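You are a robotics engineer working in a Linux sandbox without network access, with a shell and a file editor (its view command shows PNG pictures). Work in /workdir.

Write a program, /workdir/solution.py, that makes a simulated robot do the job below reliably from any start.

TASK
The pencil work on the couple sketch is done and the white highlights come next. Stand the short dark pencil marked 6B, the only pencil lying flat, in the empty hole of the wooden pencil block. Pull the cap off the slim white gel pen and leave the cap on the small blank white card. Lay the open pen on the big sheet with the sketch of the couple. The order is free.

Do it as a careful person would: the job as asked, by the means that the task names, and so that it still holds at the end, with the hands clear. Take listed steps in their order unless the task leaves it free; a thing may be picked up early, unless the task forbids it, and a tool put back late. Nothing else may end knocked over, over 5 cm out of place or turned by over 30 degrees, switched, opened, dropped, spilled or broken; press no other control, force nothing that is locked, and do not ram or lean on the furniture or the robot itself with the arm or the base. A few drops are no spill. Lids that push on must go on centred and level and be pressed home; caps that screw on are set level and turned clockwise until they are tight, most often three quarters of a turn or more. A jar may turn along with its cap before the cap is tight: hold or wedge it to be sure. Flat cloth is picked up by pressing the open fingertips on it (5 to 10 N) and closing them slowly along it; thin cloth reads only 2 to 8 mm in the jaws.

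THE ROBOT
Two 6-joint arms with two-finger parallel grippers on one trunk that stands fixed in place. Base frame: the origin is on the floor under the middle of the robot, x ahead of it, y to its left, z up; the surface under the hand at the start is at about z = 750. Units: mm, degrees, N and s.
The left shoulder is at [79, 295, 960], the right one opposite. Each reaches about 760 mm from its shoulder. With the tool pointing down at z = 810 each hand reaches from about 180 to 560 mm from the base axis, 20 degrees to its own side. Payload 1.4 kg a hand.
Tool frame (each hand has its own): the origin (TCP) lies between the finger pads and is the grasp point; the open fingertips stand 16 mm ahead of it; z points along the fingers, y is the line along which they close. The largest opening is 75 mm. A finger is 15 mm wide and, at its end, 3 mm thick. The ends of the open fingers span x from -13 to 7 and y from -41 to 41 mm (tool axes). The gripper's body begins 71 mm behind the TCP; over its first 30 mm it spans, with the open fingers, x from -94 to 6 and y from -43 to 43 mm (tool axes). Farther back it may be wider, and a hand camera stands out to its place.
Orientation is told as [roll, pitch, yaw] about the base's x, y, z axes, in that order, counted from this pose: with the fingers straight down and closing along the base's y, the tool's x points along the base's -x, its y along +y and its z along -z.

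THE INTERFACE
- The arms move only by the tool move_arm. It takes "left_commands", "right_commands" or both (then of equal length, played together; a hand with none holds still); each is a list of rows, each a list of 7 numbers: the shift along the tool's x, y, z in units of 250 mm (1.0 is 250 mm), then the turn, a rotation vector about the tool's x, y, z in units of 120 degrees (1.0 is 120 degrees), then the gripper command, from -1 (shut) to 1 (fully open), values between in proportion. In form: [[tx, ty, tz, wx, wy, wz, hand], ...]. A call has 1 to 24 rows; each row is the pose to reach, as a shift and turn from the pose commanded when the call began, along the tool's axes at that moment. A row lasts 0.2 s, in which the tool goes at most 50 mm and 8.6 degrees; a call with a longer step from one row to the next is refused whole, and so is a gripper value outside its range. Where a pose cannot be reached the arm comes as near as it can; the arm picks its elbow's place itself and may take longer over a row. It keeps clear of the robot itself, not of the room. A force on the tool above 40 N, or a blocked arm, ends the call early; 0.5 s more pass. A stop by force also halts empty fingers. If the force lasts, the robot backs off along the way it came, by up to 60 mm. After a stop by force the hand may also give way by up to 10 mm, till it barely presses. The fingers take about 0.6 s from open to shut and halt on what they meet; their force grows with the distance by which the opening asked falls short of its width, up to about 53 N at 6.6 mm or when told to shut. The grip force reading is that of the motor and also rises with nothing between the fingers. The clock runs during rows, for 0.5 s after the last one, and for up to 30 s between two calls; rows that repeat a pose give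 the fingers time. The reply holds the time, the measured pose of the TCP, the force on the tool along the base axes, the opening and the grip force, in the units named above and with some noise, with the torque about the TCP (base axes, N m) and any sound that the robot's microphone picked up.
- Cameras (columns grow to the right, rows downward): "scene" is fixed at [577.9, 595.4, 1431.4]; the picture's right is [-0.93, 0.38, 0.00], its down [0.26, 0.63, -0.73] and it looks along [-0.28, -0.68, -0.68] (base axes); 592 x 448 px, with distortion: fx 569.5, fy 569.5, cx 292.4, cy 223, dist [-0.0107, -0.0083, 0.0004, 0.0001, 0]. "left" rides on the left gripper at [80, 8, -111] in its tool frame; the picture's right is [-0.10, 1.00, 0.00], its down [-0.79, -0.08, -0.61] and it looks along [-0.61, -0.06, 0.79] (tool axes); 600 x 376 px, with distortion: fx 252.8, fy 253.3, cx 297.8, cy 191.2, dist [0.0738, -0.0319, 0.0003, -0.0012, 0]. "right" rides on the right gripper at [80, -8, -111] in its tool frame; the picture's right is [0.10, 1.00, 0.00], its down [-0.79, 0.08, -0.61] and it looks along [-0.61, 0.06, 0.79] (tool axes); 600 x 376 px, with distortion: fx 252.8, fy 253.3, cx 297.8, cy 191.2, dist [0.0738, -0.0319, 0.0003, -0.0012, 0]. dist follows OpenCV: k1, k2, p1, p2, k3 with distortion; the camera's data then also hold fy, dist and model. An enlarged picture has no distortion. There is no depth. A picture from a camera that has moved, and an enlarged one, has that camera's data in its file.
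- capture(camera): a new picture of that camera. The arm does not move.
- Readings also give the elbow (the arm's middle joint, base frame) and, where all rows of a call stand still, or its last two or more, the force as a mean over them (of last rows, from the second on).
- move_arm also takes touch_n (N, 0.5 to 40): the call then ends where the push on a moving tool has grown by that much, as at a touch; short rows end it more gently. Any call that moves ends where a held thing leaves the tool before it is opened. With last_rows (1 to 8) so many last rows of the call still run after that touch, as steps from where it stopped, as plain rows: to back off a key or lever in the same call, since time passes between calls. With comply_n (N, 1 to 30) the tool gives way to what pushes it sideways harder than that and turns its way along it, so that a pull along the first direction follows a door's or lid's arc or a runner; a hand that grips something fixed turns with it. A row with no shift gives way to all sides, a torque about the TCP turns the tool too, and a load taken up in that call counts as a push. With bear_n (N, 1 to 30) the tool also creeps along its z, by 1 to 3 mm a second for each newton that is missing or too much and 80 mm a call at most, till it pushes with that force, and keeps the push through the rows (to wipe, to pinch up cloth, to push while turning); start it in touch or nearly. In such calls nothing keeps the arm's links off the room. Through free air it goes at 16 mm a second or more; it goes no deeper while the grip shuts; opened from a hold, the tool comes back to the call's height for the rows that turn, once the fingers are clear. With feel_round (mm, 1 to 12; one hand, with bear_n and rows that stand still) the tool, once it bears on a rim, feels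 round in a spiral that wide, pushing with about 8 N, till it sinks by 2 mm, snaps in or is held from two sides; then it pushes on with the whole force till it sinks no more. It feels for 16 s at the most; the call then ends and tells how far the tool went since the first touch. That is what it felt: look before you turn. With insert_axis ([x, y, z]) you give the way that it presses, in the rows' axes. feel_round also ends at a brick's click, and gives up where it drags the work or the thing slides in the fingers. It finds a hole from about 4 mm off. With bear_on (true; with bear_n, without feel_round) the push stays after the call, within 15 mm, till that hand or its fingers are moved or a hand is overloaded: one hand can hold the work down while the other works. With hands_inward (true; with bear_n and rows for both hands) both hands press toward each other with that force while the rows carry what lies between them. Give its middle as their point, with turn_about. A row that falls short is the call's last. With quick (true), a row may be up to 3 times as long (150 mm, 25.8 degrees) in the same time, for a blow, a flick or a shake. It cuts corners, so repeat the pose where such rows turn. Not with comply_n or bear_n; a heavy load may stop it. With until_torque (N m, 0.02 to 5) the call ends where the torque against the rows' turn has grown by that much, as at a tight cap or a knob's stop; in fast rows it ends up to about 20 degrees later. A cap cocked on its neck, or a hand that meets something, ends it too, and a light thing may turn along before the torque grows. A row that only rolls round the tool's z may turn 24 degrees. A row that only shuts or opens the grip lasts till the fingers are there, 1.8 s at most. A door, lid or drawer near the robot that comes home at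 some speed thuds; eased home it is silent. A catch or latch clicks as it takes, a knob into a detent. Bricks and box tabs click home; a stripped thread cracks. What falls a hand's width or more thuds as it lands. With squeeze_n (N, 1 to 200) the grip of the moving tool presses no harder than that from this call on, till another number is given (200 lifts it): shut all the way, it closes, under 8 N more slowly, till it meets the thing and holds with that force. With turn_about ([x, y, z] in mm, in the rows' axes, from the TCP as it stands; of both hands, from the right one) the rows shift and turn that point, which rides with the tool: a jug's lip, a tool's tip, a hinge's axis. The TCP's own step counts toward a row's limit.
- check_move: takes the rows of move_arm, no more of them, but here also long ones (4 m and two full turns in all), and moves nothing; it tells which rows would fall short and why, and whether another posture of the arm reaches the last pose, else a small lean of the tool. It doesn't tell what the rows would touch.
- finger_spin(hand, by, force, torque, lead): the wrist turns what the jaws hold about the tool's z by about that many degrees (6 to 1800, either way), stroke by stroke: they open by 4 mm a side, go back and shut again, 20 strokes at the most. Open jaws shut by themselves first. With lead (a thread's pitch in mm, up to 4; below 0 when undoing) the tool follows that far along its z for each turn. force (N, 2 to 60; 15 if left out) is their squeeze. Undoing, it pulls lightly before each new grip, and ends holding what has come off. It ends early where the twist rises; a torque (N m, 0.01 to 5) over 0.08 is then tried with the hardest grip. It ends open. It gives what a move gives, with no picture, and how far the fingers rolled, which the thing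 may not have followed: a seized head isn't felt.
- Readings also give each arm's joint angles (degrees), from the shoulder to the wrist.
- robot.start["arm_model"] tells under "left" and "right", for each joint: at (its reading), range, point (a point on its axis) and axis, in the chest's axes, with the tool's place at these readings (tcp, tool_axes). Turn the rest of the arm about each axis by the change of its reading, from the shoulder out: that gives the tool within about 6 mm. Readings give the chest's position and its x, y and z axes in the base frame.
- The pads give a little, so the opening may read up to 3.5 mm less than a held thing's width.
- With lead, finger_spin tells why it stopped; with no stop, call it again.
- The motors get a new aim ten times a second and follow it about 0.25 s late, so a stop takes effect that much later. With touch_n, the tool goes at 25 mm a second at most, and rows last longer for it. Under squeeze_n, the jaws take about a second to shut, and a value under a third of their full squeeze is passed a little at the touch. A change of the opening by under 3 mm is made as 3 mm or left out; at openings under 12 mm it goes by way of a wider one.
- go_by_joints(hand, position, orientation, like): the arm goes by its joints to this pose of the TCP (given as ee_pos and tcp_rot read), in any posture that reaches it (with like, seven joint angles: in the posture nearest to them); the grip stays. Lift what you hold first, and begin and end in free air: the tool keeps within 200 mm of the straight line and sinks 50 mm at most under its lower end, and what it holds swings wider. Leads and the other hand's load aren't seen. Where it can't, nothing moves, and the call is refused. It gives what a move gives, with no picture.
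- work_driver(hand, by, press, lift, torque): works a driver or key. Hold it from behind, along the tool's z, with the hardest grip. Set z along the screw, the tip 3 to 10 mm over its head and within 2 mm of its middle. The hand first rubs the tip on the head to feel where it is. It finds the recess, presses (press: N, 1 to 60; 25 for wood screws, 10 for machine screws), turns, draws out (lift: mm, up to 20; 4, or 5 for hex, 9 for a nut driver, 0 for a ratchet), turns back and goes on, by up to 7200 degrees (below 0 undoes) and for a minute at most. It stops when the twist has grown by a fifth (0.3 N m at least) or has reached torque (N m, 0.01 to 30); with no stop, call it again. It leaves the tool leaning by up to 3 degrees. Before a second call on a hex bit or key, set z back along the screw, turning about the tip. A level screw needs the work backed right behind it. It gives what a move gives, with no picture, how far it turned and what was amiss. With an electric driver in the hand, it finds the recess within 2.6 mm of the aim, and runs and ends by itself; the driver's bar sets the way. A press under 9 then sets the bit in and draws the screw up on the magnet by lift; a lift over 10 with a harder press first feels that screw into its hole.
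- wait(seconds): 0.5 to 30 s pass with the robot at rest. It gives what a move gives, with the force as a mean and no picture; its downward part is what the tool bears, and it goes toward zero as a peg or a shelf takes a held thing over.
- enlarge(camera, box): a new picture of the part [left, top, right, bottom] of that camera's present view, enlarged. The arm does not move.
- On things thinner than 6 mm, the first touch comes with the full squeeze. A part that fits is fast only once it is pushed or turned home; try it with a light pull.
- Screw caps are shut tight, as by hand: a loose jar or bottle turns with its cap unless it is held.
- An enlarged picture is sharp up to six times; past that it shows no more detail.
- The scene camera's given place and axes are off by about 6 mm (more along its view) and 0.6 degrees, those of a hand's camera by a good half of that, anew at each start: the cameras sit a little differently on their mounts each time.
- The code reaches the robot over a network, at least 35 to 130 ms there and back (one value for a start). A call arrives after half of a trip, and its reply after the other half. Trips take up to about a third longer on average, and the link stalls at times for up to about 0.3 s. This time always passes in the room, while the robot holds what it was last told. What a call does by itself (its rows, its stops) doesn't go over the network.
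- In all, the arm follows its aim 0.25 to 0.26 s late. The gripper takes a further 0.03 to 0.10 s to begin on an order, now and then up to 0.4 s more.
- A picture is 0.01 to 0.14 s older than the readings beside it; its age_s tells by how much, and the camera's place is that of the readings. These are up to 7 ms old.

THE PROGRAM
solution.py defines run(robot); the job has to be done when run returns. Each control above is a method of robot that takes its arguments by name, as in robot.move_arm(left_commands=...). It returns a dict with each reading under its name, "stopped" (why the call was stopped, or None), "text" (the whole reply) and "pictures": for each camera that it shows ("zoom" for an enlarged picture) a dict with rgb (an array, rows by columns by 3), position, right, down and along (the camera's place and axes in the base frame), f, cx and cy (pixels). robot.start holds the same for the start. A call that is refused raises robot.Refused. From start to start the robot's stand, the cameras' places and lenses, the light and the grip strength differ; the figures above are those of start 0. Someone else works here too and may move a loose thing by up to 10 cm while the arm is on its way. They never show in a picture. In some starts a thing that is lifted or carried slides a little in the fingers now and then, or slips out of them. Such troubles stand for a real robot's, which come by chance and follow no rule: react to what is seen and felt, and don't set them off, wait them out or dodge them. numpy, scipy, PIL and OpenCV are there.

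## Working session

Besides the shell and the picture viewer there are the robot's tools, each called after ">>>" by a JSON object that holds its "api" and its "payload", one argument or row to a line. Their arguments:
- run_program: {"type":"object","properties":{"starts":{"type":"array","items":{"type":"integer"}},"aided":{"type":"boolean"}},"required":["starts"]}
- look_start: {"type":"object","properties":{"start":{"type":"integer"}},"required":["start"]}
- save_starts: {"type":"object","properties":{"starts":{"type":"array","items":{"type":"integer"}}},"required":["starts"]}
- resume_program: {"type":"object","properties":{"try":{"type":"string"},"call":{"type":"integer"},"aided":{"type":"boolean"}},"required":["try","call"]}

Start 0 reads:
t: 0.0
left_ee_pos: [323.5, 224.1, 948.4]
left_tcp_rot: [0.6, 0.7, 0.0]
left_ft_force: [-0.1, 0.3, -0.8]
left_wrist_torque: [0.01, 0.01, 0.0]
left_opening: 74.9
left_finger_force: 0.0
left_joint angles: [14.1, 10.9, 0.0, 99.9, 70.0, 90.4, 14.1]
left_elbow: [128.0, 282.8, 1218.9]
right_ee_pos: [266.4, -62.9, 1009.5]
right_tcp_rot: [0.0, -0.5, 0.1]
right_ft_force: [0.1, 0.4, -0.5]
right_wrist_torque: [0.01, 0.0, -0.03]
right_opening: 74.9
right_finger_force: 0.0
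right_joint angles: [43.6, 16.3, 0.0, 79.1, 84.2, 90.3, 43.5]
right_elbow: [128.0, -235.0, 1212.9]
chest position: [0.0, -0.2, 960.2]
chest axes: [[1.0, -0.0002, 0.0], [0.0002, 1.0, 0.0], [0.0, 0.0, 1.0]]
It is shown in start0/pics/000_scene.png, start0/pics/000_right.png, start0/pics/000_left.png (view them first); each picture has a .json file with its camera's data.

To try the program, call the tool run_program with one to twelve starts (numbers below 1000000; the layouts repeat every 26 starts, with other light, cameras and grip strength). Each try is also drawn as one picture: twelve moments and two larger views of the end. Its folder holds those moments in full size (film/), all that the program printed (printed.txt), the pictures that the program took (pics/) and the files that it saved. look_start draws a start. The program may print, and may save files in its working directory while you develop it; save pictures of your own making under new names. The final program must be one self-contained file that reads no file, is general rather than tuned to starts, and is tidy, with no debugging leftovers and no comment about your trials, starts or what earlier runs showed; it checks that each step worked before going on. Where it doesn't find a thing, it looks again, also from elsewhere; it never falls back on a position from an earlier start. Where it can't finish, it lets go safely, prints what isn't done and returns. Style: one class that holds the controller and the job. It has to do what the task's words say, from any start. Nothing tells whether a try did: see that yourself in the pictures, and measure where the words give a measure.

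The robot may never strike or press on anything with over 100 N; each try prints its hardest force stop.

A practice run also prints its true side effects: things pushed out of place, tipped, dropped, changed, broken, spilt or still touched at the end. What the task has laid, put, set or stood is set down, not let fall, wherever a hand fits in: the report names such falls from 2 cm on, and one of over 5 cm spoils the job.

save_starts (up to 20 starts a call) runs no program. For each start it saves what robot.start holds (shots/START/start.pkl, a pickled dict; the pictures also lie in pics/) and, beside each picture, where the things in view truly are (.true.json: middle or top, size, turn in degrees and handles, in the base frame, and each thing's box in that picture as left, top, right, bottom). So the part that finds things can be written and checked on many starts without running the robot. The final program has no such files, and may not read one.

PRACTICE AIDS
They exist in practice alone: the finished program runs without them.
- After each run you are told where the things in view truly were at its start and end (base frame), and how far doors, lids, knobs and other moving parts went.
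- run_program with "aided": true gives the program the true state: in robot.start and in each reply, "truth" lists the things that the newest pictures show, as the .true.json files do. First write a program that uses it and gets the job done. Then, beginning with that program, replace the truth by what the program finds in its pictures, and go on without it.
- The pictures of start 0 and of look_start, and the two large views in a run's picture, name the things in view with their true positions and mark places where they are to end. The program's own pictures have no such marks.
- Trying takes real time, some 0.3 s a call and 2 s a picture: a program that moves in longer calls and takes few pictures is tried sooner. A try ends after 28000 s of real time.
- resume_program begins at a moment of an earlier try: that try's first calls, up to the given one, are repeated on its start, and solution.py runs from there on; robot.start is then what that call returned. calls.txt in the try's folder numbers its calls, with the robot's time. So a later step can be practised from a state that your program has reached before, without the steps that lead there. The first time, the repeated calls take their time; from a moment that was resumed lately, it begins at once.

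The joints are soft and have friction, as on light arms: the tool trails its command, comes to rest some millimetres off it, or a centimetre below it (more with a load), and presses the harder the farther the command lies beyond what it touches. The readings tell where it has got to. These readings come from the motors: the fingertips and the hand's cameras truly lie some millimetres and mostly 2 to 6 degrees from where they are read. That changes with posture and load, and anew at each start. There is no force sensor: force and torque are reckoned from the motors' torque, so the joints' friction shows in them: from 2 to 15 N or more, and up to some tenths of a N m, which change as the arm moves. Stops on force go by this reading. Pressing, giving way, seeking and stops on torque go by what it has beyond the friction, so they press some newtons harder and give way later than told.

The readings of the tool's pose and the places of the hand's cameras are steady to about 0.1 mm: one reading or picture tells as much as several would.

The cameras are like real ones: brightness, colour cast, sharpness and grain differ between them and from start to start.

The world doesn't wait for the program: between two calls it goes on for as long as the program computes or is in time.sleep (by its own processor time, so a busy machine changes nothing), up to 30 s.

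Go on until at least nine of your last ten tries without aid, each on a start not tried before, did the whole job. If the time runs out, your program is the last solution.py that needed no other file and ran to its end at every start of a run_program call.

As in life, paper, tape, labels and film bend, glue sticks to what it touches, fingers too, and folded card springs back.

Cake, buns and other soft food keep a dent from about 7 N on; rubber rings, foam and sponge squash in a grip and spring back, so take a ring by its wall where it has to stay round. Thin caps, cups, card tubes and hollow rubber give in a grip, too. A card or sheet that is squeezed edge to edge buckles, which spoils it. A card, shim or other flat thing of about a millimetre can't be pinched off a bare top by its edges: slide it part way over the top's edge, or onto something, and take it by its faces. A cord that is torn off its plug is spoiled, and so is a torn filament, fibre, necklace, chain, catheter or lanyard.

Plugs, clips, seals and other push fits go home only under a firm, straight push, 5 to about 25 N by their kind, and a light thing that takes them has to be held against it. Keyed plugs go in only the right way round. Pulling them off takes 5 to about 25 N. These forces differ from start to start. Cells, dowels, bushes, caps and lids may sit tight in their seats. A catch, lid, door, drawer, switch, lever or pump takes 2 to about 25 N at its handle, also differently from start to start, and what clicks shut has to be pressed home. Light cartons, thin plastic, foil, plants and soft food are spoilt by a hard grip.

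```bash
cd /workdir; ls -laR . | head -50; cat start0/pics/*.json; nproc; free -g; python3 -c "import cv2, scipy, numpy; print(cv2.__version__, scipy.__version__, numpy.__version__)"; pip list 2>/dev/null
```

```text
.:
total 16
drwxr-xr-x  4 agent agent 4096 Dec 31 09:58 .
drwxr-xr-x 22 root  root  4096 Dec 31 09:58 ..
drwxr-xr-x  2 agent agent 4096 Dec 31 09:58 pics
drwxr-xr-x  3 agent agent 4096 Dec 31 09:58 start0

./pics:
total 8
drwxr-xr-x 2 agent agent 4096 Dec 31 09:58 .
drwxr-xr-x 4 agent agent 4096 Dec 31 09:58 ..

./start0:
total 12
drwxr-xr-x 3 agent agent 4096 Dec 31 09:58 .
drwxr-xr-x 4 agent agent 4096 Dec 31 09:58 ..
drwxr-xr-x 2 agent agent 4096 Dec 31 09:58 pics

./start0/pics:
total 1068
drwxr-xr-x 2 agent agent   4096 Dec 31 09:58 .
drwxr-xr-x 3 agent agent   4096 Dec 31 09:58 ..
-rw-r--r-- 1 agent agent    274 Jan  1  1970 000_left.json
-rw-r--r-- 1 agent agent 340443 Jan  1  1970 000_left.png
-rw-r--r-- 1 agent agent    274 Jan  1  1970 000_right.json
-rw-r--r-- 1 agent agent 301817 Jan  1  1970 000_right.png
-rw-r--r-- 1 agent agent    274 Jan  1  1970 000_scene.json
-rw-r--r-- 1 agent agent 422253 Jan  1  1970 000_scene.png
{"position": [243.5, 231.2, 1059.7], "right": [0.099, 0.995, 0.0109], "down": [0.7956, -0.0857, 0.5997], "along": [0.5976, -0.0508, -0.8001], "f": 252.8, "cx": 297.8, "cy": 191.2, "fy": 253.3, "dist": [0.0738, -0.0319, 0.0003, -0.0012, 0], "model": "radial", "age_s": 0.013}{"position": [184.3, -70.6, 1119.5], "right": [-0.0987, 0.9951, 0.0012], "down": [0.7828, 0.077, 0.6176], "along": [0.6145, 0.0619, -0.7865], "f": 252.8, "cx": 297.8, "cy": 191.2, "fy": 253.3, "dist": [0.0738, -0.0319, 0.0003, -0.0012, 0], "model": "radial", "age_s": 0.015}{"position": [577.9, 595.4, 1431.4], "right": [-0.9262, 0.3771, 0.0], "down": [0.2575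, 0.6326, -0.7304], "along": [-0.2754, -0.6765, -0.683], "f": 569.5, "cx": 292.4, "cy": 223.0, "fy": 569.5, "dist": [-0.0107, -0.0083, 0.0004, 0.0001, 0], "model": "radial", "age_s": 0.063}2
               total        used        free      shared  buff/cache   available
Mem:               3           0           3           0           0           3
Swap:              0           0           0
4.12.0 1.16.1 2.3.5
```

View /workdir/start0/pics/000_scene.png

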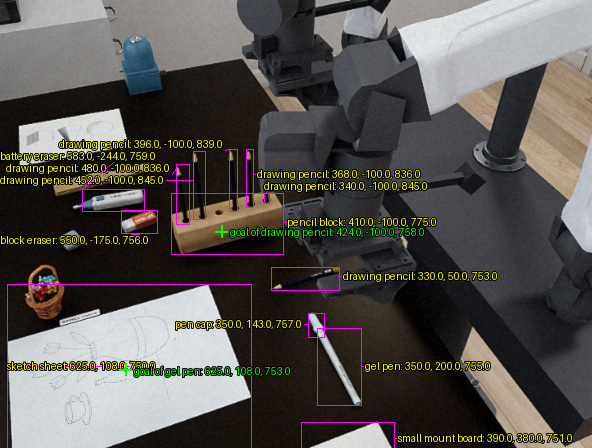

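View /workdir/start0/pics/000_right.png

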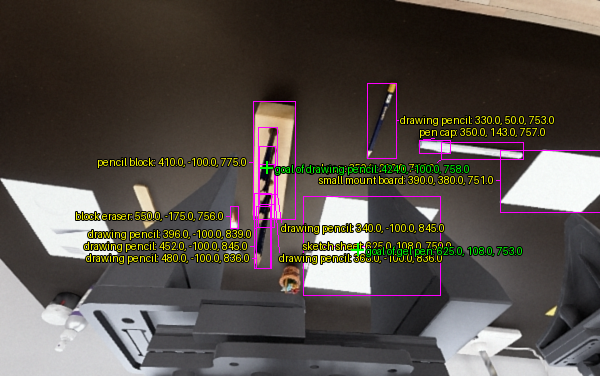

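View /workdir/start0/pics/000_left.png

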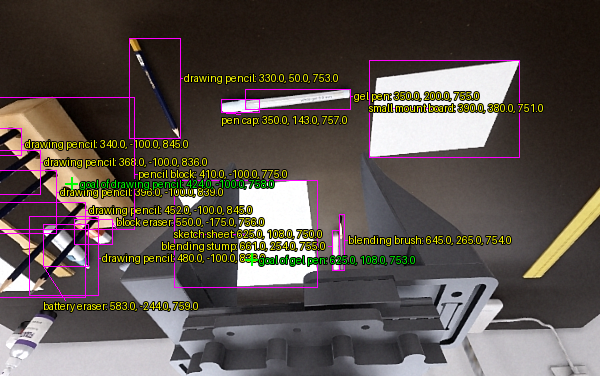

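>>> {"api": "save_starts", "payload": {
  "starts": [0,1,2,3,4,5,6,7,8,9,10,11,12,13,14,15,16,17,18,19]
}}

```text
shots/0: start.pkl, pics/000_scene.true.json, pics/000_right.true.json, pics/000_left.true.json
shots/1: start.pkl, pics/000_scene.true.json, pics/000_right.true.json, pics/000_left.true.json
shots/2: start.pkl, pics/000_scene.true.json, pics/000_right.true.json, pics/000_left.true.json
shots/3: start.pkl, pics/000_scene.true.json, pics/000_right.true.json, pics/000_left.true.json
shots/4: start.pkl, pics/000_scene.true.json, pics/000_right.true.json, pics/000_left.true.json
shots/5: start.pkl, pics/000_scene.true.json, pics/000_right.true.json, pics/000_left.true.json
shots/6: start.pkl, pics/000_scene.true.json, pics/000_right.true.json, pics/000_left.true.json
shots/7: start.pkl, pics/000_scene.true.json, pics/000_right.true.json, pics/000_left.true.json
shots/8: start.pkl, pics/000_scene.true.json, pics/000_right.true.json, pics/000_left.true.json
shots/9: start.pkl, pics/000_scene.true.json, pics/000_right.true.json, pics/000_left.true.json
shots/10: start.pkl, pics/000_scene.true.json, pics/000_right.true.json, pics/000_left.true.json
shots/11: start.pkl, pics/000_scene.true.json, pics/000_right.true.json, pics/000_left.true.json
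shots/12: start.pkl, pics/000_scene.true.json, pics/000_right.true.json, pics/000_left.true.json
shots/13: start.pkl, pics/000_scene.true.json, pics/000_right.true.json, pics/000_left.true.json
shots/14: start.pkl, pics/000_scene.true.json, pics/000_right.true.json, pics/000_left.true.json
shots/15: start.pkl, pics/000_scene.true.json, pics/000_right.true.json, pics/000_left.true.json
shots/16: start.pkl, pics/000_scene.true.json, pics/000_right.true.json, pics/000_left.true.json
shots/17: start.pkl, pics/000_scene.true.json, pics/000_right.true.json, pics/000_left.true.json
shots/18: start.pkl, pics/000_scene.true.json, pics/000_right.true.json, pics/000_left.true.json
shots/19: start.pkl, pics/000_scene.true.json, pics/000_right.true.json, pics/000_left.true.json
```

```bash
cd /workdir; ls shots/0 shots/0/pics; cat shots/0/pics/000_scene.true.json; echo; python3 -c "
import pickle
d=pickle.load(open('shots/0/start.pkl','rb'))
for k,v in d.items():
    if k=='pictures':
        for c,p in v.items():
            print(c,{a:(b if a!='rgb' else (b.shape,b.dtype)) for a,b in p.items()})
    else: print(k,repr(v))
"
```

```text
shots/0:
pics
start.pkl

shots/0/pics:
000_left.json
000_left.png
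000_left.true.json
000_right.json
000_right.png
000_right.true.json
000_scene.json
000_scene.png
000_scene.true.json
{"time_s": 0.0, "things": [{"name": "drawing pencil", "centre": [330.0, 50.0, 753.0], "size": [116.0, 8.0, 7.0], "yaw": 0.0, "tilt": 0, "foot_top_z": [750.0, 757.0], "box": [271, 267, 339, 290]}, {"name": "hole 4 of the pencil block", "top": [424.0, -100.0, 758.0], "size": [10.0, 10.0], "yaw": 0.0}, {"name": "gel pen", "centre": [350.0, 200.0, 755.0], "size": [10.0, 10.0, 150.0], "yaw": -90.0, "tilt": 89, "foot_top_z": [750.0, 761.0], "box": [317, 328, 361, 405]}, {"name": "sketch sheet", "centre": [625.0, 108.0, 750.0], "corners": [[774.0, 3.0, 750.0], [773.0, 213.0, 750.0], [476.0, 212.0, 750.0], [477.0, 2.0, 750.0]], "top_z": 750.0, "own_corners": [[476.0, 212.0, 750.0], [477.0, 2.0, 750.0], [774.0, 3.0, 750.0], [773.0, 213.0, 750.0]], "lies_open": 1.0, "box": [7, 284, 251, 453]}, {"name": "drawing pencil", "centre": [340.0, -100.0, 845.0], "size": [175.0, 8.0, 7.0], "yaw": 11.0, "tilt": 90, "foot_top_z": [758.0, 933.0], "box": [264, 193, 269, 203]}, {"name": "drawing pencil", "centre": [368.0, -100.0, 836.0], "size": [157.0, 8.0, 7.0], "yaw": -7.0, "tilt": 90, "foot_top_z": [758.0, 915.0], "box": [246, 149, 253, 207]}, {"name": "pen cap", "centre": [350.0, 143.0, 757.0], "size": [13.0, 14.0, 45.0], "yaw": -90.0, "tilt": 89, "foot_top_z": [750.0, 764.0], "box": [308, 313, 324, 337]}, {"name": "drawing pencil", "centre": [396.0, -100.0, 839.0], "size": [163.0, 8.0, 7.0], "yaw": -12.0, "tilt": 90, "foot_top_z": [758.0, 921.0], "box": [229, 149, 237, 211]}, {"name": "drawing pencil", "centre": [452.0, -100.0, 845.0], "size": [175.0, 8.0, 7.0], "yaw": -1.0, "tilt": 90, "foot_top_z": [758.0, 933.0], "box": [193, 151, 205, 219]}, {"name": "small mount board",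 "centre": [390.0, 380.0, 751.0], "size": [148.0, 105.0, 2.0], "yaw": -90.0, "tilt": 0, "foot_top_z": [750.0, 752.0], "box": [301, 422, 394, 453]}, {"name": "pencil block", "centre": [410.0, -100.0, 775.0], "size": [180.0, 50.0, 50.0], "yaw": 0.0, "tilt": 0, "foot_top_z": [750.0, 800.0], "box": [171, 193, 283, 254]}, {"name": "drawing pencil", "centre": [480.0, -100.0, 836.0], "size": [157.0, 8.0, 7.0], "yaw": -1.0, "tilt": 90, "foot_top_z": [758.0, 915.0], "box": [176, 164, 189, 224]}, {"name": "blending brush", "centre": [645.0, 265.0, 754.0], "size": [176.0, 8.0, 8.0], "yaw": -179.0, "tilt": 0, "foot_top_z": [749.0, 758.0]}, {"name": "blending stump", "centre": [661.0, 254.0, 755.0], "size": [135.0, 11.0, 11.0], "yaw": 180.0, "tilt": 0, "foot_top_z": [750.0, 761.0]}, {"name": "block eraser", "centre": [550.0, -175.0, 756.0], "size": [58.0, 23.0, 12.0], "yaw": 10.0, "tilt": 0, "foot_top_z": [750.0, 762.0], "box": [121, 210, 157, 233]}, {"name": "battery eraser", "centre": [583.0, -244.0, 759.0], "size": [107.0, 25.0, 18.0], "yaw": -6.0, "tilt": 0, "foot_top_z": [750.0, 768.0], "box": [82, 189, 144, 211]}]}
stopped None
text 't: 0.0\nleft_ee_pos: [323.5, 224.1, 948.4]\nleft_tcp_rot: [0.6, 0.7, 0.0]\nleft_ft_force: [-0.1, 0.3, -0.8]\nleft_wrist_torque: [0.01, 0.01, 0.0]\nleft_opening: 74.9\nleft_finger_force: 0.0\nleft_joint angles: [14.1, 10.9, 0.0, 99.9, 70.0, 90.4, 14.1]\nleft_elbow: [128.0, 282.8, 1218.9]\nright_ee_pos: [266.4, -62.9, 1009.5]\nright_tcp_rot: [0.0, -0.5, 0.1]\nright_ft_force: [0.1, 0.4, -0.5]\nright_wrist_torque: [0.01, 0.0, -0.03]\nright_opening: 74.9\nright_finger_force: 0.0\nright_joint angles: [43.6, 16.3, 0.0, 79.1, 84.2, 90.3, 43.5]\nright_elbow: [128.0, -235.0, 1212.9]\nchest position: [0.0, -0.2, 960.2]\nchest axes: [[1.0, -0.0002, 0.0], [0.0002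, 1.0, 0.0], [0.0, 0.0, 1.0]]'
t 0.0
left_ee_pos [323.5, 224.1, 948.4]
left_tcp_rot [0.6, 0.7, 0.0]
left_ft_force [-0.1, 0.3, -0.8]
left_wrist_torque [0.01, 0.01, 0.0]
left_opening 74.9
left_finger_force 0.0
left_joint angles [14.1, 10.9, 0.0, 99.9, 70.0, 90.4, 14.1]
left_elbow [128.0, 282.8, 1218.9]
right_ee_pos [266.4, -62.9, 1009.5]
right_tcp_rot [0.0, -0.5, 0.1]
right_ft_force [0.1, 0.4, -0.5]
right_wrist_torque [0.01, 0.0, -0.03]
right_opening 74.9
right_finger_force 0.0
right_joint angles [43.6, 16.3, 0.0, 79.1, 84.2, 90.3, 43.5]
right_elbow [128.0, -235.0, 1212.9]
chest position [0.0, -0.2, 960.2]
chest axes [[1.0, -0.0002, 0.0], [0.0002, 1.0, 0.0], [0.0, 0.0, 1.0]]
scene {'position': array([ 577.9,  595.4, 1431.4]), 'right': array([-0.9262,  0.3771,  0.    ]), 'down': array([ 0.2575,  0.6326, -0.7304]), 'along': array([-0.2754, -0.6765, -0.683 ]), 'f': 569.5, 'cx': 292.4, 'cy': 223.0, 'fy': 569.5, 'dist': array([-0.0107, -0.0083,  0.0004,  0.0001,  0.    ]), 'model': 'radial', 'age_s': 0.063, 'rgb': ((448, 592, 3), dtype('uint8'))}
right {'position': array([ 184.3,  -70.6, 1119.5]), 'right': array([-0.0987,  0.9951,  0.0012]), 'down': array([0.7828, 0.077 , 0.6176]), 'along': array([ 0.6145,  0.0619, -0.7865]), 'f': 252.8, 'cx': 297.8, 'cy': 191.2, 'fy': 253.3, 'dist': array([ 0.0738, -0.0319,  0.0003, -0.0012,  0.    ]), 'model': 'radial', 'age_s': 0.015, 'rgb': ((376, 600, 3), dtype('uint8'))}
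left {'position': array([ 243.5,  231.2, 1059.7]), 'right': array([0.099 , 0.995 , 0.0109]), 'down': array([ 0.7956, -0.0857,  0.5997]), 'along': array([ 0.5976, -0.0508, -0.8001]), 'f': 252.8, 'cx': 297.8, 'cy': 191.2, 'fy': 253.3, 'dist': array([ 0.0738, -0.0319,  0.0003, -0.0012,  0.    ]), 'model': 'radial', 'age_s': 0.013, 'rgb': ((376, 600, 3), dtype('uint8'))}
arm_model {'left': {'at': [14.08, 10.9, 0.0, 99.95, 70.01, 90.44, 14.05], 'range': [[-148.0, 173.0], [-88.0, 118.0], [0.0, 0.0], [2.0, 175.0], [-88.0, 88.0], [2.0, 178.0], [-118.0, 118.0]], 'point': [[60.0, 300.0, -40.9], [79.4, 295.1, 0.0], [79.4, 295.1, 0.0], [127.8, 283.0, 259.2], [370.6, 222.1, 228.1], [407.9, 212.7, 153.5], [369.1, 222.7, 118.8]], 'axis': [[0.0, 0.0, -1.0], [0.2433, 0.9699, 0.0], [0.0, 0.0, 0.0], [0.2433, 0.9699, 0.0], [0.2433, 0.9699, 0.0], [0.9698, -0.2433, -0.015], [0.0126, -0.0111, 0.9999]], 'slides': [False, False, False, False, False, False, False], 'tcp': [323.5, 224.2, -11.6], 'tool_axes': [[-0.9999, 0.0005, 0.0126], [0.0007, 0.9999, 0.0111], [-0.0126, 0.0111, -0.9999]]}, 'right': {'at': [43.6, 16.27, 0.0, 79.15, 84.2, 90.3, 43.46], 'range': [[-148.0, 173.0], [-88.0, 118.0], [0.0, 0.0], [2.0, 175.0], [-88.0, 88.0], [2.0, 178.0], [-118.0, 118.0]], 'point': [[60.0, -300.0, -40.9], [74.5, -286.2, 0.0], [74.5, -286.2, 0.0], [128.0, -235.2, 253.4], [308.8, -63.1, 290.0], [337.8, -35.5, 216.3], [309.4, -62.7, 180.7]], 'axis': [[0.0, 0.0, 1.0], [-0.6896, 0.7242, 0.0], [0.0, 0.0, 0.0], [-0.6896, 0.7242, 0.0], [-0.6896, 0.7242, 0.0], [-0.7242, -0.6896, -0.0066], [0.0084, 0.0007, -1.0]], 'slides': [False, False, False, False, False, False, False], 'tcp': [266.6, -62.7, 49.4], 'tool_axes': [[-1.0, -0.0024, -0.0084], [-0.0024, 1.0, 0.0007], [0.0084, 0.0007, -1.0]]}}
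```

>>> {"api": "save_starts", "payload": {
  "starts": [20,21,22,23,24,25,26,27,28,29,30,31,32,33,34,35,36,37,38,39]
}}

```text
shots/20: start.pkl, pics/000_scene.true.json, pics/000_right.true.json, pics/000_left.true.json
shots/21: start.pkl, pics/000_scene.true.json, pics/000_right.true.json, pics/000_left.true.json
shots/22: start.pkl, pics/000_scene.true.json, pics/000_right.true.json, pics/000_left.true.json
shots/23: start.pkl, pics/000_scene.true.json, pics/000_right.true.json, pics/000_left.true.json
shots/24: start.pkl, pics/000_scene.true.json, pics/000_right.true.json, pics/000_left.true.json
shots/25: start.pkl, pics/000_scene.true.json, pics/000_right.true.json, pics/000_left.true.json
shots/26: start.pkl, pics/000_scene.true.json, pics/000_right.true.json, pics/000_left.true.json
shots/27: start.pkl, pics/000_scene.true.json, pics/000_right.true.json, pics/000_left.true.json
shots/28: start.pkl, pics/000_scene.true.json, pics/000_right.true.json, pics/000_left.true.json
shots/29: start.pkl, pics/000_scene.true.json, pics/000_right.true.json, pics/000_left.true.json
shots/30: start.pkl, pics/000_scene.true.json, pics/000_right.true.json, pics/000_left.true.json
shots/31: start.pkl, pics/000_scene.true.json, pics/000_right.true.json, pics/000_left.true.json
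shots/32: start.pkl, pics/000_scene.true.json, pics/000_right.true.json, pics/000_left.true.json
shots/33: start.pkl, pics/000_scene.true.json, pics/000_right.true.json, pics/000_left.true.json
shots/34: start.pkl, pics/000_scene.true.json, pics/000_right.true.json, pics/000_left.true.json
shots/35: start.pkl, pics/000_scene.true.json, pics/000_right.true.json, pics/000_left.true.json
shots/36: start.pkl, pics/000_scene.true.json, pics/000_right.true.json, pics/000_left.true.json
shots/37: start.pkl, pics/000_scene.true.json, pics/000_right.true.json, pics/000_left.true.json
shots/38: start.pkl, pics/000_scene.true.json, pics/000_right.true.json, pics/000_left.true.json
shots/39: start.pkl, pics/000_scene.true.json, pics/000_right.true.json, pics/000_left.true.json
```

```bash
cd /workdir; mkdir -p dev; cat > dev/summ.py <<'E'
import json,pickle,glob,sys
import numpy as np
def truth(s):
    out=[];seen=set()
    for c in ('scene','left','right'):
        for t in json.load(open(f'/workdir/shots/{s}/pics/000_{c}.true.json'))['things']:
            key=(t['name'],tuple(t.get('centre',t.get('top'))))
            if key in seen: continue
            seen.add(key); out.append(t)
    return out
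if __name__=='__main__':
  for s in range(40):
    T=truth(s); d=pickle.load(open(f'shots/{s}/start.pkl','rb'))
    print('==',s,'cam',d['pictures']['scene']['position'],d['pictures']['scene']['along'],d['pictures']['scene']['f'],'L',d['left_ee_pos'],'R',d['right_ee_pos'],d['chest position'])
    for t in T:
        n=t['name']
        if n=='drawing pencil' and t['tilt']>45: continue
        if n in('drawing pencil','gel pen','pen cap','pencil block','small mount board','sketch sheet') or 'hole' in n:
            print('   ',n,t.get('centre',t.get('top')),t.get('size'),t.get('yaw'))
E
python3 dev/summ.py | head -230
```

```text
== 0 cam [ 577.9  595.4 1431.4] [-0.2754 -0.6765 -0.683 ] 569.5 L [323.5, 224.1, 948.4] R [266.4, -62.9, 1009.5] [0.0, -0.2, 960.2]
    drawing pencil [330.0, 50.0, 753.0] [116.0, 8.0, 7.0] 0.0
    hole 4 of the pencil block [424.0, -100.0, 758.0] [10.0, 10.0] 0.0
    gel pen [350.0, 200.0, 755.0] [10.0, 10.0, 150.0] -90.0
    sketch sheet [625.0, 108.0, 750.0] None None
    pen cap [350.0, 143.0, 757.0] [13.0, 14.0, 45.0] -90.0
    small mount board [390.0, 380.0, 751.0] [148.0, 105.0, 2.0] -90.0
    pencil block [410.0, -100.0, 775.0] [180.0, 50.0, 50.0] 0.0
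== 1 cam [  48.9  885.1 1598.6] [ 0.2123 -0.7439 -0.6337] 596.4 L [343.7, 191.4, 969.9] R [259.5, -81.1, 1003.9] [-0.1, -0.1, 960.0]
    drawing pencil [280.0, 0.0, 753.0] [116.0, 8.0, 7.0] 0.0
    hole 4 of the pencil block [374.0, -150.0, 758.0] [10.0, 10.0] 0.0
    gel pen [300.0, 150.0, 755.0] [10.0, 10.0, 150.0] -90.0
    sketch sheet [575.0, 58.0, 750.0] None None
    pen cap [300.0, 93.0, 757.0] [13.0, 14.0, 45.0] -90.0
    pencil block [360.0, -150.0, 775.0] [180.0, 50.0, 50.0] 0.0
    small mount board [340.0, 330.0, 751.0] [148.0, 105.0, 2.0] -90.0
== 2 cam [ 574.4 -930.8 1520.2] [-0.1843  0.8011 -0.5695] 596.4 L [316.4, 110.5, 950.0] R [305.5, -136.3, 1017.1] [0.1, 0.1, 959.9]
    drawing pencil [330.0, -50.0, 753.0] [116.0, 8.0, 7.0] 0.0
    hole 4 of the pencil block [424.0, -200.0, 758.0] [10.0, 10.0] 0.0
    gel pen [350.0, 100.0, 755.0] [10.0, 10.0, 150.0] -90.0
    sketch sheet [625.0, 8.0, 750.0] None None
    pen cap [350.0, 43.0, 757.0] [13.0, 14.0, 45.0] -90.0
    small mount board [390.0, 280.0, 751.0] [148.0, 105.0, 2.0] -90.0
    pencil block [410.0, -200.0, 775.0] [180.0, 50.0, 50.0] 0.0
== 3 cam [ 737.1  839.5 1632.4] [-0.34   -0.68   -0.6496] 596.4 L [283.4, 175.1, 1009.0] R [256.4, -90.7, 1004.1] [-0.0, -0.1, 960.1]
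    drawing pencil [330.0, 50.0, 753.0] [116.0, 8.0, 7.0] 0.0
    hole 4 of the pencil block [424.0, -100.0, 758.0] [10.0, 10.0] 0.0
    gel pen [350.0, 200.0, 755.0] [10.0, 10.0, 150.0] -90.0
    sketch sheet [625.0, 108.0, 750.0] None None
    pen cap [350.0, 143.0, 757.0] [13.0, 14.0, 45.0] -90.0
    pencil block [410.0, -100.0, 775.0] [180.0, 50.0, 50.0] 0.0
    small mount board [390.0, 380.0, 751.0] [148.0, 105.0, 2.0] -90.0
== 4 cam [ 843.4  -69.7 1452.7] [-0.6589  0.0866 -0.7472] 493.4 L [361.0, 161.9, 950.0] R [319.5, -94.5, 974.0] [0.2, 0.0, 959.8]
    drawing pencil [280.0, 0.0, 753.0] [116.0, 8.0, 7.0] 0.0
    hole 4 of the pencil block [374.0, -150.0, 758.0] [10.0, 10.0] 0.0
    gel pen [300.0, 150.0, 755.0] [10.0, 10.0, 150.0] -90.0
    sketch sheet [575.0, 58.0, 750.0] None None
    pencil block [360.0, -150.0, 775.0] [180.0, 50.0, 50.0] 0.0
    pen cap [300.0, 93.0, 757.0] [13.0, 14.0, 45.0] -90.0
    small mount board [340.0, 330.0, 751.0] [148.0, 105.0, 2.0] -90.0
== 5 cam [ 932.3   22.6 1418.8] [-0.6941 -0.0867 -0.7146] 492.7 L [360.0, 158.1, 949.9] R [308.3, -125.1, 998.7] [-0.2, 0.1, 960.0]
    drawing pencil [330.0, -50.0, 753.0] [116.0, 8.0, 7.0] 0.0
    hole 4 of the pencil block [424.0, -200.0, 758.0] [10.0, 10.0] 0.0
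    gel pen [350.0, 100.0, 755.0] [10.0, 10.0, 150.0] -90.0
    sketch sheet [625.0, 8.0, 750.0] None None
    pen cap [350.0, 43.0, 757.0] [13.0, 14.0, 45.0] -90.0
    small mount board [390.0, 280.0, 751.0] [148.0, 105.0, 2.0] -90.0
    pencil block [410.0, -200.0, 775.0] [180.0, 50.0, 50.0] 0.0
== 6 cam [ 225.1  660.1 1394.4] [ 0.1579 -0.7356 -0.6587] 582.6 L [284.8, 174.8, 994.5] R [264.1, -69.6, 1015.1] [0.1, -0.1, 960.0]
    drawing pencil [330.0, 50.0, 753.0] [116.0, 8.0, 7.0] 0.0
    hole 4 of the pencil block [424.0, -100.0, 758.0] [10.0, 10.0] 0.0
    gel pen [350.0, 200.0, 755.0] [10.0, 10.0, 150.0] -90.0
    sketch sheet [625.0, 108.0, 750.0] None None
    pen cap [350.0, 143.0, 757.0] [13.0, 14.0, 45.0] -90.0
    pencil block [410.0, -100.0, 775.0] [180.0, 50.0, 50.0] 0.0
    small mount board [390.0, 380.0, 751.0] [148.0, 105.0, 2.0] -90.0
== 7 cam [ 641.7  569.8 1349.4] [-0.4266 -0.6939 -0.5801] 595.0 L [314.0, 117.5, 949.8] R [251.5, -105.0, 1013.4] [-0.2, 0.1, 959.9]
    drawing pencil [280.0, 0.0, 753.0] [116.0, 8.0, 7.0] 0.0
    hole 4 of the pencil block [374.0, -150.0, 758.0] [10.0, 10.0] 0.0
    gel pen [300.0, 150.0, 755.0] [10.0, 10.0, 150.0] -90.0
    sketch sheet [575.0, 58.0, 750.0] None None
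    pen cap [300.0, 93.0, 757.0] [13.0, 14.0, 45.0] -90.0
    pencil block [360.0, -150.0, 775.0] [180.0, 50.0, 50.0] 0.0
    small mount board [340.0, 330.0, 751.0] [148.0, 105.0, 2.0] -90.0
== 8 cam [ 449.7  940.9 1490.9] [-0.0263 -0.8415 -0.5396] 596.4 L [326.1, 76.1, 950.2] R [352.5, -177.8, 949.3] [-0.1, 0.0, 960.0]
    drawing pencil [330.0, -50.0, 753.0] [116.0, 8.0, 7.0] 0.0
    hole 4 of the pencil block [424.0, -200.0, 758.0] [10.0, 10.0] 0.0
    gel pen [350.0, 100.0, 755.0] [10.0, 10.0, 150.0] -90.0
    sketch sheet [625.0, 8.0, 750.0] None None
    pencil block [410.0, -200.0, 775.0] [180.0, 50.0, 50.0] 0.0
    pen cap [350.0, 43.0, 757.0] [13.0, 14.0, 45.0] -90.0
    small mount board [390.0, 280.0, 751.0] [148.0, 105.0, 2.0] -90.0
== 9 cam [  710.1 -1195.3  1680.8] [-0.2306  0.8225 -0.5199] 596.4 L [315.9, 238.7, 949.2] R [317.0, -98.8, 949.6] [0.0, 0.1, 960.0]
    drawing pencil [330.0, 50.0, 753.0] [116.0, 8.0, 7.0] 0.0
    hole 4 of the pencil block [424.0, -100.0, 758.0] [10.0, 10.0] 0.0
    gel pen [350.0, 200.0, 755.0] [10.0, 10.0, 150.0] -90.0
    sketch sheet [625.0, 108.0, 750.0] None None
    pencil block [410.0, -100.0, 775.0] [180.0, 50.0, 50.0] 0.0
    pen cap [350.0, 143.0, 757.0] [13.0, 14.0, 45.0] -90.0
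    small mount board [390.0, 380.0, 751.0] [148.0, 105.0, 2.0] -90.0
== 10 cam [  18.5  635.8 1298.8] [ 0.3276 -0.771  -0.5461] 596.4 L [342.7, 197.2, 976.0] R [359.8, -162.0, 949.8] [0.1, -0.0, 960.0]
    drawing pencil [280.0, 0.0, 753.0] [116.0, 8.0, 7.0] 0.0
    hole 4 of the pencil block [374.0, -150.0, 758.0] [10.0, 10.0] 0.0
    gel pen [300.0, 150.0, 755.0] [10.0, 10.0, 150.0] -90.0
    sketch sheet [575.0, 58.0, 750.0] None None
    pencil block [360.0, -150.0, 775.0] [180.0, 50.0, 50.0] 0.0
    pen cap [300.0, 93.0, 757.0] [13.0, 14.0, 45.0] -90.0
    small mount board [340.0, 330.0, 751.0] [148.0, 105.0, 2.0] -90.0
== 11 cam [ 890.4   22.  1463.9] [-0.6427 -0.088  -0.7611] 483.8 L [308.8, 128.1, 949.4] R [348.6, -188.0, 970.9] [0.1, -0.1, 960.1]
    drawing pencil [330.0, -50.0, 753.0] [116.0, 8.0, 7.0] 0.0
    hole 4 of the pencil block [424.0, -200.0, 758.0] [10.0, 10.0] 0.0
    gel pen [350.0, 100.0, 755.0] [10.0, 10.0, 150.0] -90.0
    sketch sheet [625.0, 8.0, 750.0] None None
    pencil block [410.0, -200.0, 775.0] [180.0, 50.0, 50.0] 0.0
    pen cap [350.0, 43.0, 757.0] [13.0, 14.0, 45.0] -90.0
    small mount board [390.0, 280.0, 751.0] [148.0, 105.0, 2.0] -90.0
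== 12 cam [ 650.   668.1 1296.9] [-0.3572 -0.7529 -0.5527] 596.4 L [290.5, 161.1, 998.3] R [314.2, -109.7, 949.8] [0.1, 0.0, 960.0]
    drawing pencil [330.0, 50.0, 753.0] [116.0, 8.0, 7.0] 0.0
    hole 4 of the pencil block [424.0, -100.0, 758.0] [10.0, 10.0] 0.0
    gel pen [350.0, 200.0, 755.0] [10.0, 10.0, 150.0] -90.0
    sketch sheet [625.0, 108.0, 750.0] None None
    pencil block [410.0, -100.0, 775.0] [180.0, 50.0, 50.0] 0.0
    pen cap [350.0, 143.0, 757.0] [13.0, 14.0, 45.0] -90.0
    small mount board [390.0, 380.0, 751.0] [148.0, 105.0, 2.0] -90.0
== 13 cam [ 306.4 -640.9 1289.6] [ 0.0153  0.8491 -0.528 ] 596.4 L [312.0, 114.3, 979.7] R [312.4, -125.2, 949.8] [-0.0, 0.1, 959.9]
    drawing pencil [280.0, 0.0, 753.0] [116.0, 8.0, 7.0] 0.0
    hole 4 of the pencil block [374.0, -150.0, 758.0] [10.0, 10.0] 0.0
    gel pen [300.0, 150.0, 755.0] [10.0, 10.0, 150.0] -90.0
    sketch sheet [575.0, 58.0, 750.0] None None
    pencil block [360.0, -150.0, 775.0] [180.0, 50.0, 50.0] 0.0
    pen cap [300.0, 93.0, 757.0] [13.0, 14.0, 45.0] -90.0
    small mount board [340.0, 330.0, 751.0] [148.0, 105.0, 2.0] -90.0
== 14 cam [ 689.  -416.8 1479.3] [-0.4134  0.5153 -0.7507] 596.4 L [315.3, 111.1, 950.1] R [292.4, -162.0, 1016.0] [0.1, 0.0, 960.1]
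    drawing pencil [330.0, -50.0, 753.0] [116.0, 8.0, 7.0] 0.0
    hole 4 of the pencil block [424.0, -200.0, 758.0] [10.0, 10.0] 0.0
    gel pen [350.0, 100.0, 755.0] [10.0, 10.0, 150.0] -90.0
    sketch sheet [625.0, 8.0, 750.0] None None
    pen cap [350.0, 43.0, 757.0] [13.0, 14.0, 45.0] -90.0
    small mount board [390.0, 280.0, 751.0] [148.0, 105.0, 2.0] -90.0
    pencil block [410.0, -200.0, 775.0] [180.0, 50.0, 50.0] 0.0
== 15 cam [ 121.5 -921.1 1476. ] [ 0.1457  0.8404 -0.522 ] 596.4 L [353.6, 176.8, 949.7] R [314.2, -114.2, 949.4] [0.0, 0.2, 960.0]
    drawing pencil [280.0, 0.0, 753.0] [116.0, 8.0, 7.0] 0.0
    hole 4 of the pencil block [374.0, -150.0, 758.0] [10.0, 10.0] 0.0
    gel pen [300.0, 150.0, 755.0] [10.0, 10.0, 150.0] -90.0
    sketch sheet [575.0, 58.0, 750.0] None None
    pencil block [360.0, -150.0, 775.0] [180.0, 50.0, 50.0] 0.0
    pen cap [300.0, 93.0, 757.0] [13.0, 14.0, 45.0] -90.0
    small mount board [340.0, 330.0, 751.0] [148.0, 105.0, 2.0] -90.0
== 16 cam [ 387.4  486.7 1491. ] [-0.0459 -0.6594 -0.7504] 534.8 L [259.7, 80.6, 995.8] R [379.8, -228.5, 949.0] [-0.1, 0.1, 959.9]
    drawing pencil [330.0, -50.0, 753.0] [116.0, 8.0, 7.0] 0.0
    hole 4 of the pencil block [424.0, -200.0, 758.0] [10.0, 10.0] 0.0
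    gel pen [350.0, 100.0, 755.0] [10.0, 10.0, 150.0] -90.0
    sketch sheet [625.0, 8.0, 750.0] None None
    pencil block [410.0, -200.0, 775.0] [180.0, 50.0, 50.0] 0.0
    pen cap [350.0, 43.0, 757.0] [13.0, 14.0, 45.0] -90.0
    small mount board [390.0, 280.0, 751.0] [148.0, 105.0, 2.0] -90.0
== 17 cam [ 590.4  965.7 1463. ] [-0.2336 -0.8302 -0.5061] 596.4 L [311.6, 117.3, 991.1] R [313.5, -111.7, 950.3] [0.2, -0.1, 959.9]
    drawing pencil [280.0, 0.0, 753.0] [116.0, 8.0, 7.0] 0.0
    hole 4 of the pencil block [374.0, -150.0, 758.0] [10.0, 10.0] 0.0
    gel pen [300.0, 150.0, 755.0] [10.0, 10.0, 150.0] -90.0
    sketch sheet [575.0, 58.0, 750.0] None None
    pencil block [360.0, -150.0, 775.0] [180.0, 50.0, 50.0] 0.0
    pen cap [300.0, 93.0, 757.0] [13.0, 14.0, 45.0] -90.0
    small mount board [340.0, 330.0, 751.0] [148.0, 105.0, 2.0] -90.0
== 18 cam [ 392.4  658.3 1286.5] [-0.0583 -0.8629 -0.502 ] 556.4 L [264.1, 73.0, 1002.6] R [335.6, -207.0, 949.3] [0.3, 0.1, 959.9]
    drawing pencil [330.0, -50.0, 753.0] [116.0, 8.0, 7.0] 0.0
    hole 4 of the pencil block [424.0, -200.0, 758.0] [10.0, 10.0] 0.0
    gel pen [350.0, 100.0, 755.0] [10.0, 10.0, 150.0] -90.0
    sketch sheet [625.0, 8.0, 750.0] None None
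    pencil block [410.0, -200.0, 775.0] [180.0, 50.0, 50.0] 0.0
    pen cap [350.0, 43.0, 757.0] [13.0, 14.0, 45.0] -90.0
    small mount board [390.0, 280.0, 751.0] [148.0, 105.0, 2.0] -90.0
== 19 cam [  11.6  632.8 1303.2] [ 0.3347 -0.7658 -0.5491] 596.4 L [307.9, 129.6, 975.3] R [260.6, -82.3, 1002.5] [0.0, -0.1, 959.9]
    drawing pencil [280.0, 0.0, 753.0] [116.0, 8.0, 7.0] 0.0
    hole 4 of the pencil block [374.0, -150.0, 758.0] [10.0, 10.0] 0.0
    gel pen [300.0, 150.0, 755.0] [10.0, 10.0, 150.0] -90.0
    sketch sheet [575.0, 58.0, 750.0] None None
    pen cap [300.0, 93.0, 757.0] [13.0, 14.0, 45.0] -90.0
    pencil block [360.0, -150.0, 775.0] [180.0, 50.0, 50.0] 0.0
    small mount board [340.0, 330.0, 751.0] [148.0, 105.0, 2.0] -90.0
== 20 cam [ 466.3  910.4 1534.1] [-0.1035 -0.8227 -0.5589] 596.4 L [318.4, 96.5, 949.5] R [340.8, -200.9, 975.6] [0.1, -0.1, 960.0]
    drawing pencil [330.0, -50.0, 753.0] [116.0, 8.0, 7.0] 0.0
    hole 4 of the pencil block [424.0, -200.0, 758.0] [10.0, 10.0] 0.0
    gel pen [350.0, 100.0, 755.0] [10.0, 10.0, 150.0] -90.0
    sketch sheet [625.0, 8.0, 750.0] None None
    pen cap [350.0, 43.0, 757.0] [13.0, 14.0, 45.0] -90.0
    pencil block [410.0, -200.0, 775.0] [180.0, 50.0, 50.0] 0.0
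    small mount board [390.0, 280.0, 751.0] [148.0, 105.0, 2.0] -90.0
== 21 cam [ 106.9 -973.7 1454.5] [ 0.1997  0.8427 -0.5001] 596.4 L [310.9, 119.7, 975.0] R [332.0, -215.6, 949.5] [-0.2, -0.0, 960.0]
    drawing pencil [330.0, -50.0, 753.0] [116.0, 8.0, 7.0] 0.0
    hole 4 of the pencil block [424.0, -200.0, 758.0] [10.0, 10.0] 0.0
    gel pen [350.0, 100.0, 755.0] [10.0, 10.0, 150.0] -90.0
    sketch sheet [625.0, 8.0, 750.0] None None
    pencil block [410.0, -200.0, 775.0] [180.0, 50.0, 50.0] 0.0
    pen cap [350.0, 43.0, 757.0] [13.0, 14.0, 45.0] -90.0
    small mount board [390.0, 280.0, 751.0] [148.0, 105.0, 2.0] -90.0
== 22 cam [ 731.8  744.8 1645.3] [-0.3374 -0.6536 -0.6774] 596.4 L [307.7, 126.9, 949.8] R [355.7, -174.4, 949.5] [-0.0, 0.0, 959.8]
    drawing pencil [330.0, -50.0, 753.0] [116.0, 8.0, 7.0] 0.0
    hole 4 of the pencil block [424.0, -200.0, 758.0] [10.0, 10.0] 0.0
    gel pen [350.0, 100.0, 755.0] [10.0, 10.0, 150.0] -90.0
    sketch sheet [625.0, 8.0, 750.0] None None
    pencil block [410.0, -200.0, 775.0] [180.0, 50.0, 50.0] 0.0
    pen cap [350.0, 43.0, 757.0] [13.0, 14.0, 45.0] -90.0
    small mount board [390.0, 280.0, 751.0] [148.0, 105.0, 2.0] -90.0
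== 23 cam [ 675.4  726.9 1690. ] [-0.2956 -0.6568 -0.6937] 596.4 L [250.6, 107.3, 1021.4] R [295.7, -154.5, 974.9] [-0.0, -0.1, 959.9]
    drawing pencil [330.0, -50.0, 753.0] [116.0, 8.0, 7.0] 0.0
    hole 4 of the pencil block [424.0, -200.0, 758.0] [10.0, 10.0] 0.0
    gel pen [350.0, 100.0, 755.0] [10.0, 10.0, 150.0] -90.0
    sketch sheet [625.0, 8.0, 750.0] None None
    pencil block [410.0, -200.0, 775.0] [180.0, 50.0, 50.0] 0.0
    pen cap [350.0, 43.0, 757.0] [13.0, 14.0, 45.0] -90.0
    small mount board [390.0, 280.0, 751.0] [148.0, 105.0, 2.0] -90.0
== 24 cam [ 740.7  451.3 1388.1] [-0.4849 -0.572  -0.6616] 596.4 L [314.8, 113.7, 994.6] R [363.5, -154.9, 949.3] [-0.1, 0.1, 959.9]
    drawing pencil [330.0, -50.0, 753.0] [116.0, 8.0, 7.0] 0.0
    hole 4 of the pencil block [424.0, -200.0, 758.0] [10.0, 10.0] 0.0
    gel pen [350.0, 100.0, 755.0] [10.0, 10.0, 150.0] -90.0
    sketch sheet [625.0, 8.0, 750.0] None None
    pencil block [410.0, -200.0, 775.0] [180.0, 50.0, 50.0] 0.0
    pen cap [350.0, 43.0, 757.0] [13.0, 14.0, 45.0] -90.0
    small mount board [390.0, 280.0, 751.0] [148.0, 105.0, 2.0] -90.0
== 25 cam [ 511.2  623.2 1312.1] [-0.2049 -0.8093 -0.5505] 547.3 L [323.4, 82.7, 950.2] R [355.4, -172.8, 949.1] [0.1, -0.1, 960.2]
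    drawing pencil [330.0, -50.0, 753.0] [116.0, 8.0, 7.0] 0.0
    hole 4 of the pencil block [424.0, -200.0, 758.0] [10.0, 10.0] 0.0
    gel pen [350.0, 100.0, 755.0] [10.0, 10.0, 150.0] -90.0
    sketch sheet [625.0, 8.0, 750.0] None None
    pencil block [410.0, -200.0, 775.0] [180.0, 50.0, 50.0] 0.0
    pen cap [350.0, 43.0, 757.0] [13.0, 14.0, 45.0] -90.0
    small mount board [390.0, 280.0, 751.0] [148.0, 105.0, 2.0] -90.0
== 26 cam [ 708.6  556.8 1393.5] [-0.4455 -0.6282 -0.6379] 552.6 L [368.8, 222.8, 949.6] R [320.4, -90.4, 949.9] [0.0, 0.1, 960.0]
    drawing pencil [330.0, 50.0, 753.0] [116.0, 8.0, 7.0] 0.0
    hole 4 of the pencil block [424.0, -100.0, 758.0] [10.0, 10.0] 0.0
    gel pen [350.0, 200.0, 755.0] [10.0, 10.0, 150.0] -90.0
    sketch sheet [625.0, 108.0, 750.0] None None
    pencil block [410.0, -100.0, 775.0] [180.0, 50.0, 50.0] 0.0
    pen cap [350.0, 143.0, 757.0] [13.0, 14.0, 45.0] -90.0
    small mount board [390.0, 380.0, 751.0] [148.0, 105.0, 2.0] -90.0
== 27 cam [ 505.   617.7 1373.2] [-0.251  -0.7492 -0.6129] 565.9 L [312.1, 113.2, 987.0] R [262.1, -72.1, 1008.3] [-0.1, 0.0, 960.0]
    drawing pencil [280.0, 0.0, 753.0] [116.0, 8.0, 7.0] 0.0
    hole 4 of the pencil block [374.0, -150.0, 758.0] [10.0, 10.0] 0.0
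    gel pen [300.0, 150.0, 755.0] [10.0, 10.0, 150.0] -90.0
    sketch sheet [575.0, 58.0, 750.0] None None
    pen cap [300.0, 93.0, 757.0] [13.0, 14.0, 45.0] -90.0
    pencil block [360.0, -150.0, 775.0] [180.0, 50.0, 50.0] 0.0
    small mount board [340.0, 330.0, 751.0] [148.0, 105.0, 2.0] -90.0
== 28 cam [ 541.9  748.5 1713.4] [-0.1715 -0.6741 -0.7185] 596.4 L [314.8, 113.6, 987.8] R [387.4, -198.6, 949.1] [0.0, 0.1, 960.3]
    drawing pencil [330.0, -50.0, 753.0] [116.0, 8.0, 7.0] 0.0
    hole 4 of the pencil block [424.0, -200.0, 758.0] [10.0, 10.0] 0.0
    gel pen [350.0, 100.0, 755.0] [10.0, 10.0, 150.0] -90.0
    sketch sheet [625.0, 8.0, 750.0] None None
    pencil block [410.0, -200.0, 775.0] [180.0, 50.0, 50.0] 0.0
```

```bash
cd /workdir; cat > dev/mont.py <<'E'
import sys,cv2,numpy as np
def mont(files,cols,out,scale=1.0,labels=None):
    ims=[cv2.imread(f) if isinstance(f,str) else f for f in files]
    h=max(i.shape[0] for i in ims); w=max(i.shape[1] for i in ims)
    rows=(len(ims)+cols-1)//cols
    M=np.zeros((rows*h,cols*w,3),np.uint8)
    for k,i in enumerate(ims):
        i=i.copy()
        lab=labels[k] if labels else (files[k][-28:] if isinstance(files[k],str) else str(k))
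        cv2.putText(i,str(lab),(3,16),0,0.55,(0,255,0),1)
        M[k//cols*h:k//cols*h+i.shape[0],k%cols*w:k%cols*w+i.shape[1]]=i
    if scale!=1: M=cv2.resize(M,None,fx=scale,fy=scale,interpolation=cv2.INTER_AREA)
    cv2.imwrite(out,M)
if __name__=='__main__':
    mont(sys.argv[4:],int(sys.argv[2]),sys.argv[1],float(sys.argv[3]))
E
python3 dev/mont.py /tmp/m.png 3 1 shots/{1,2,3,4,5,6,7,8,9}/pics/000_scene.png
```

```text
(no output)
```

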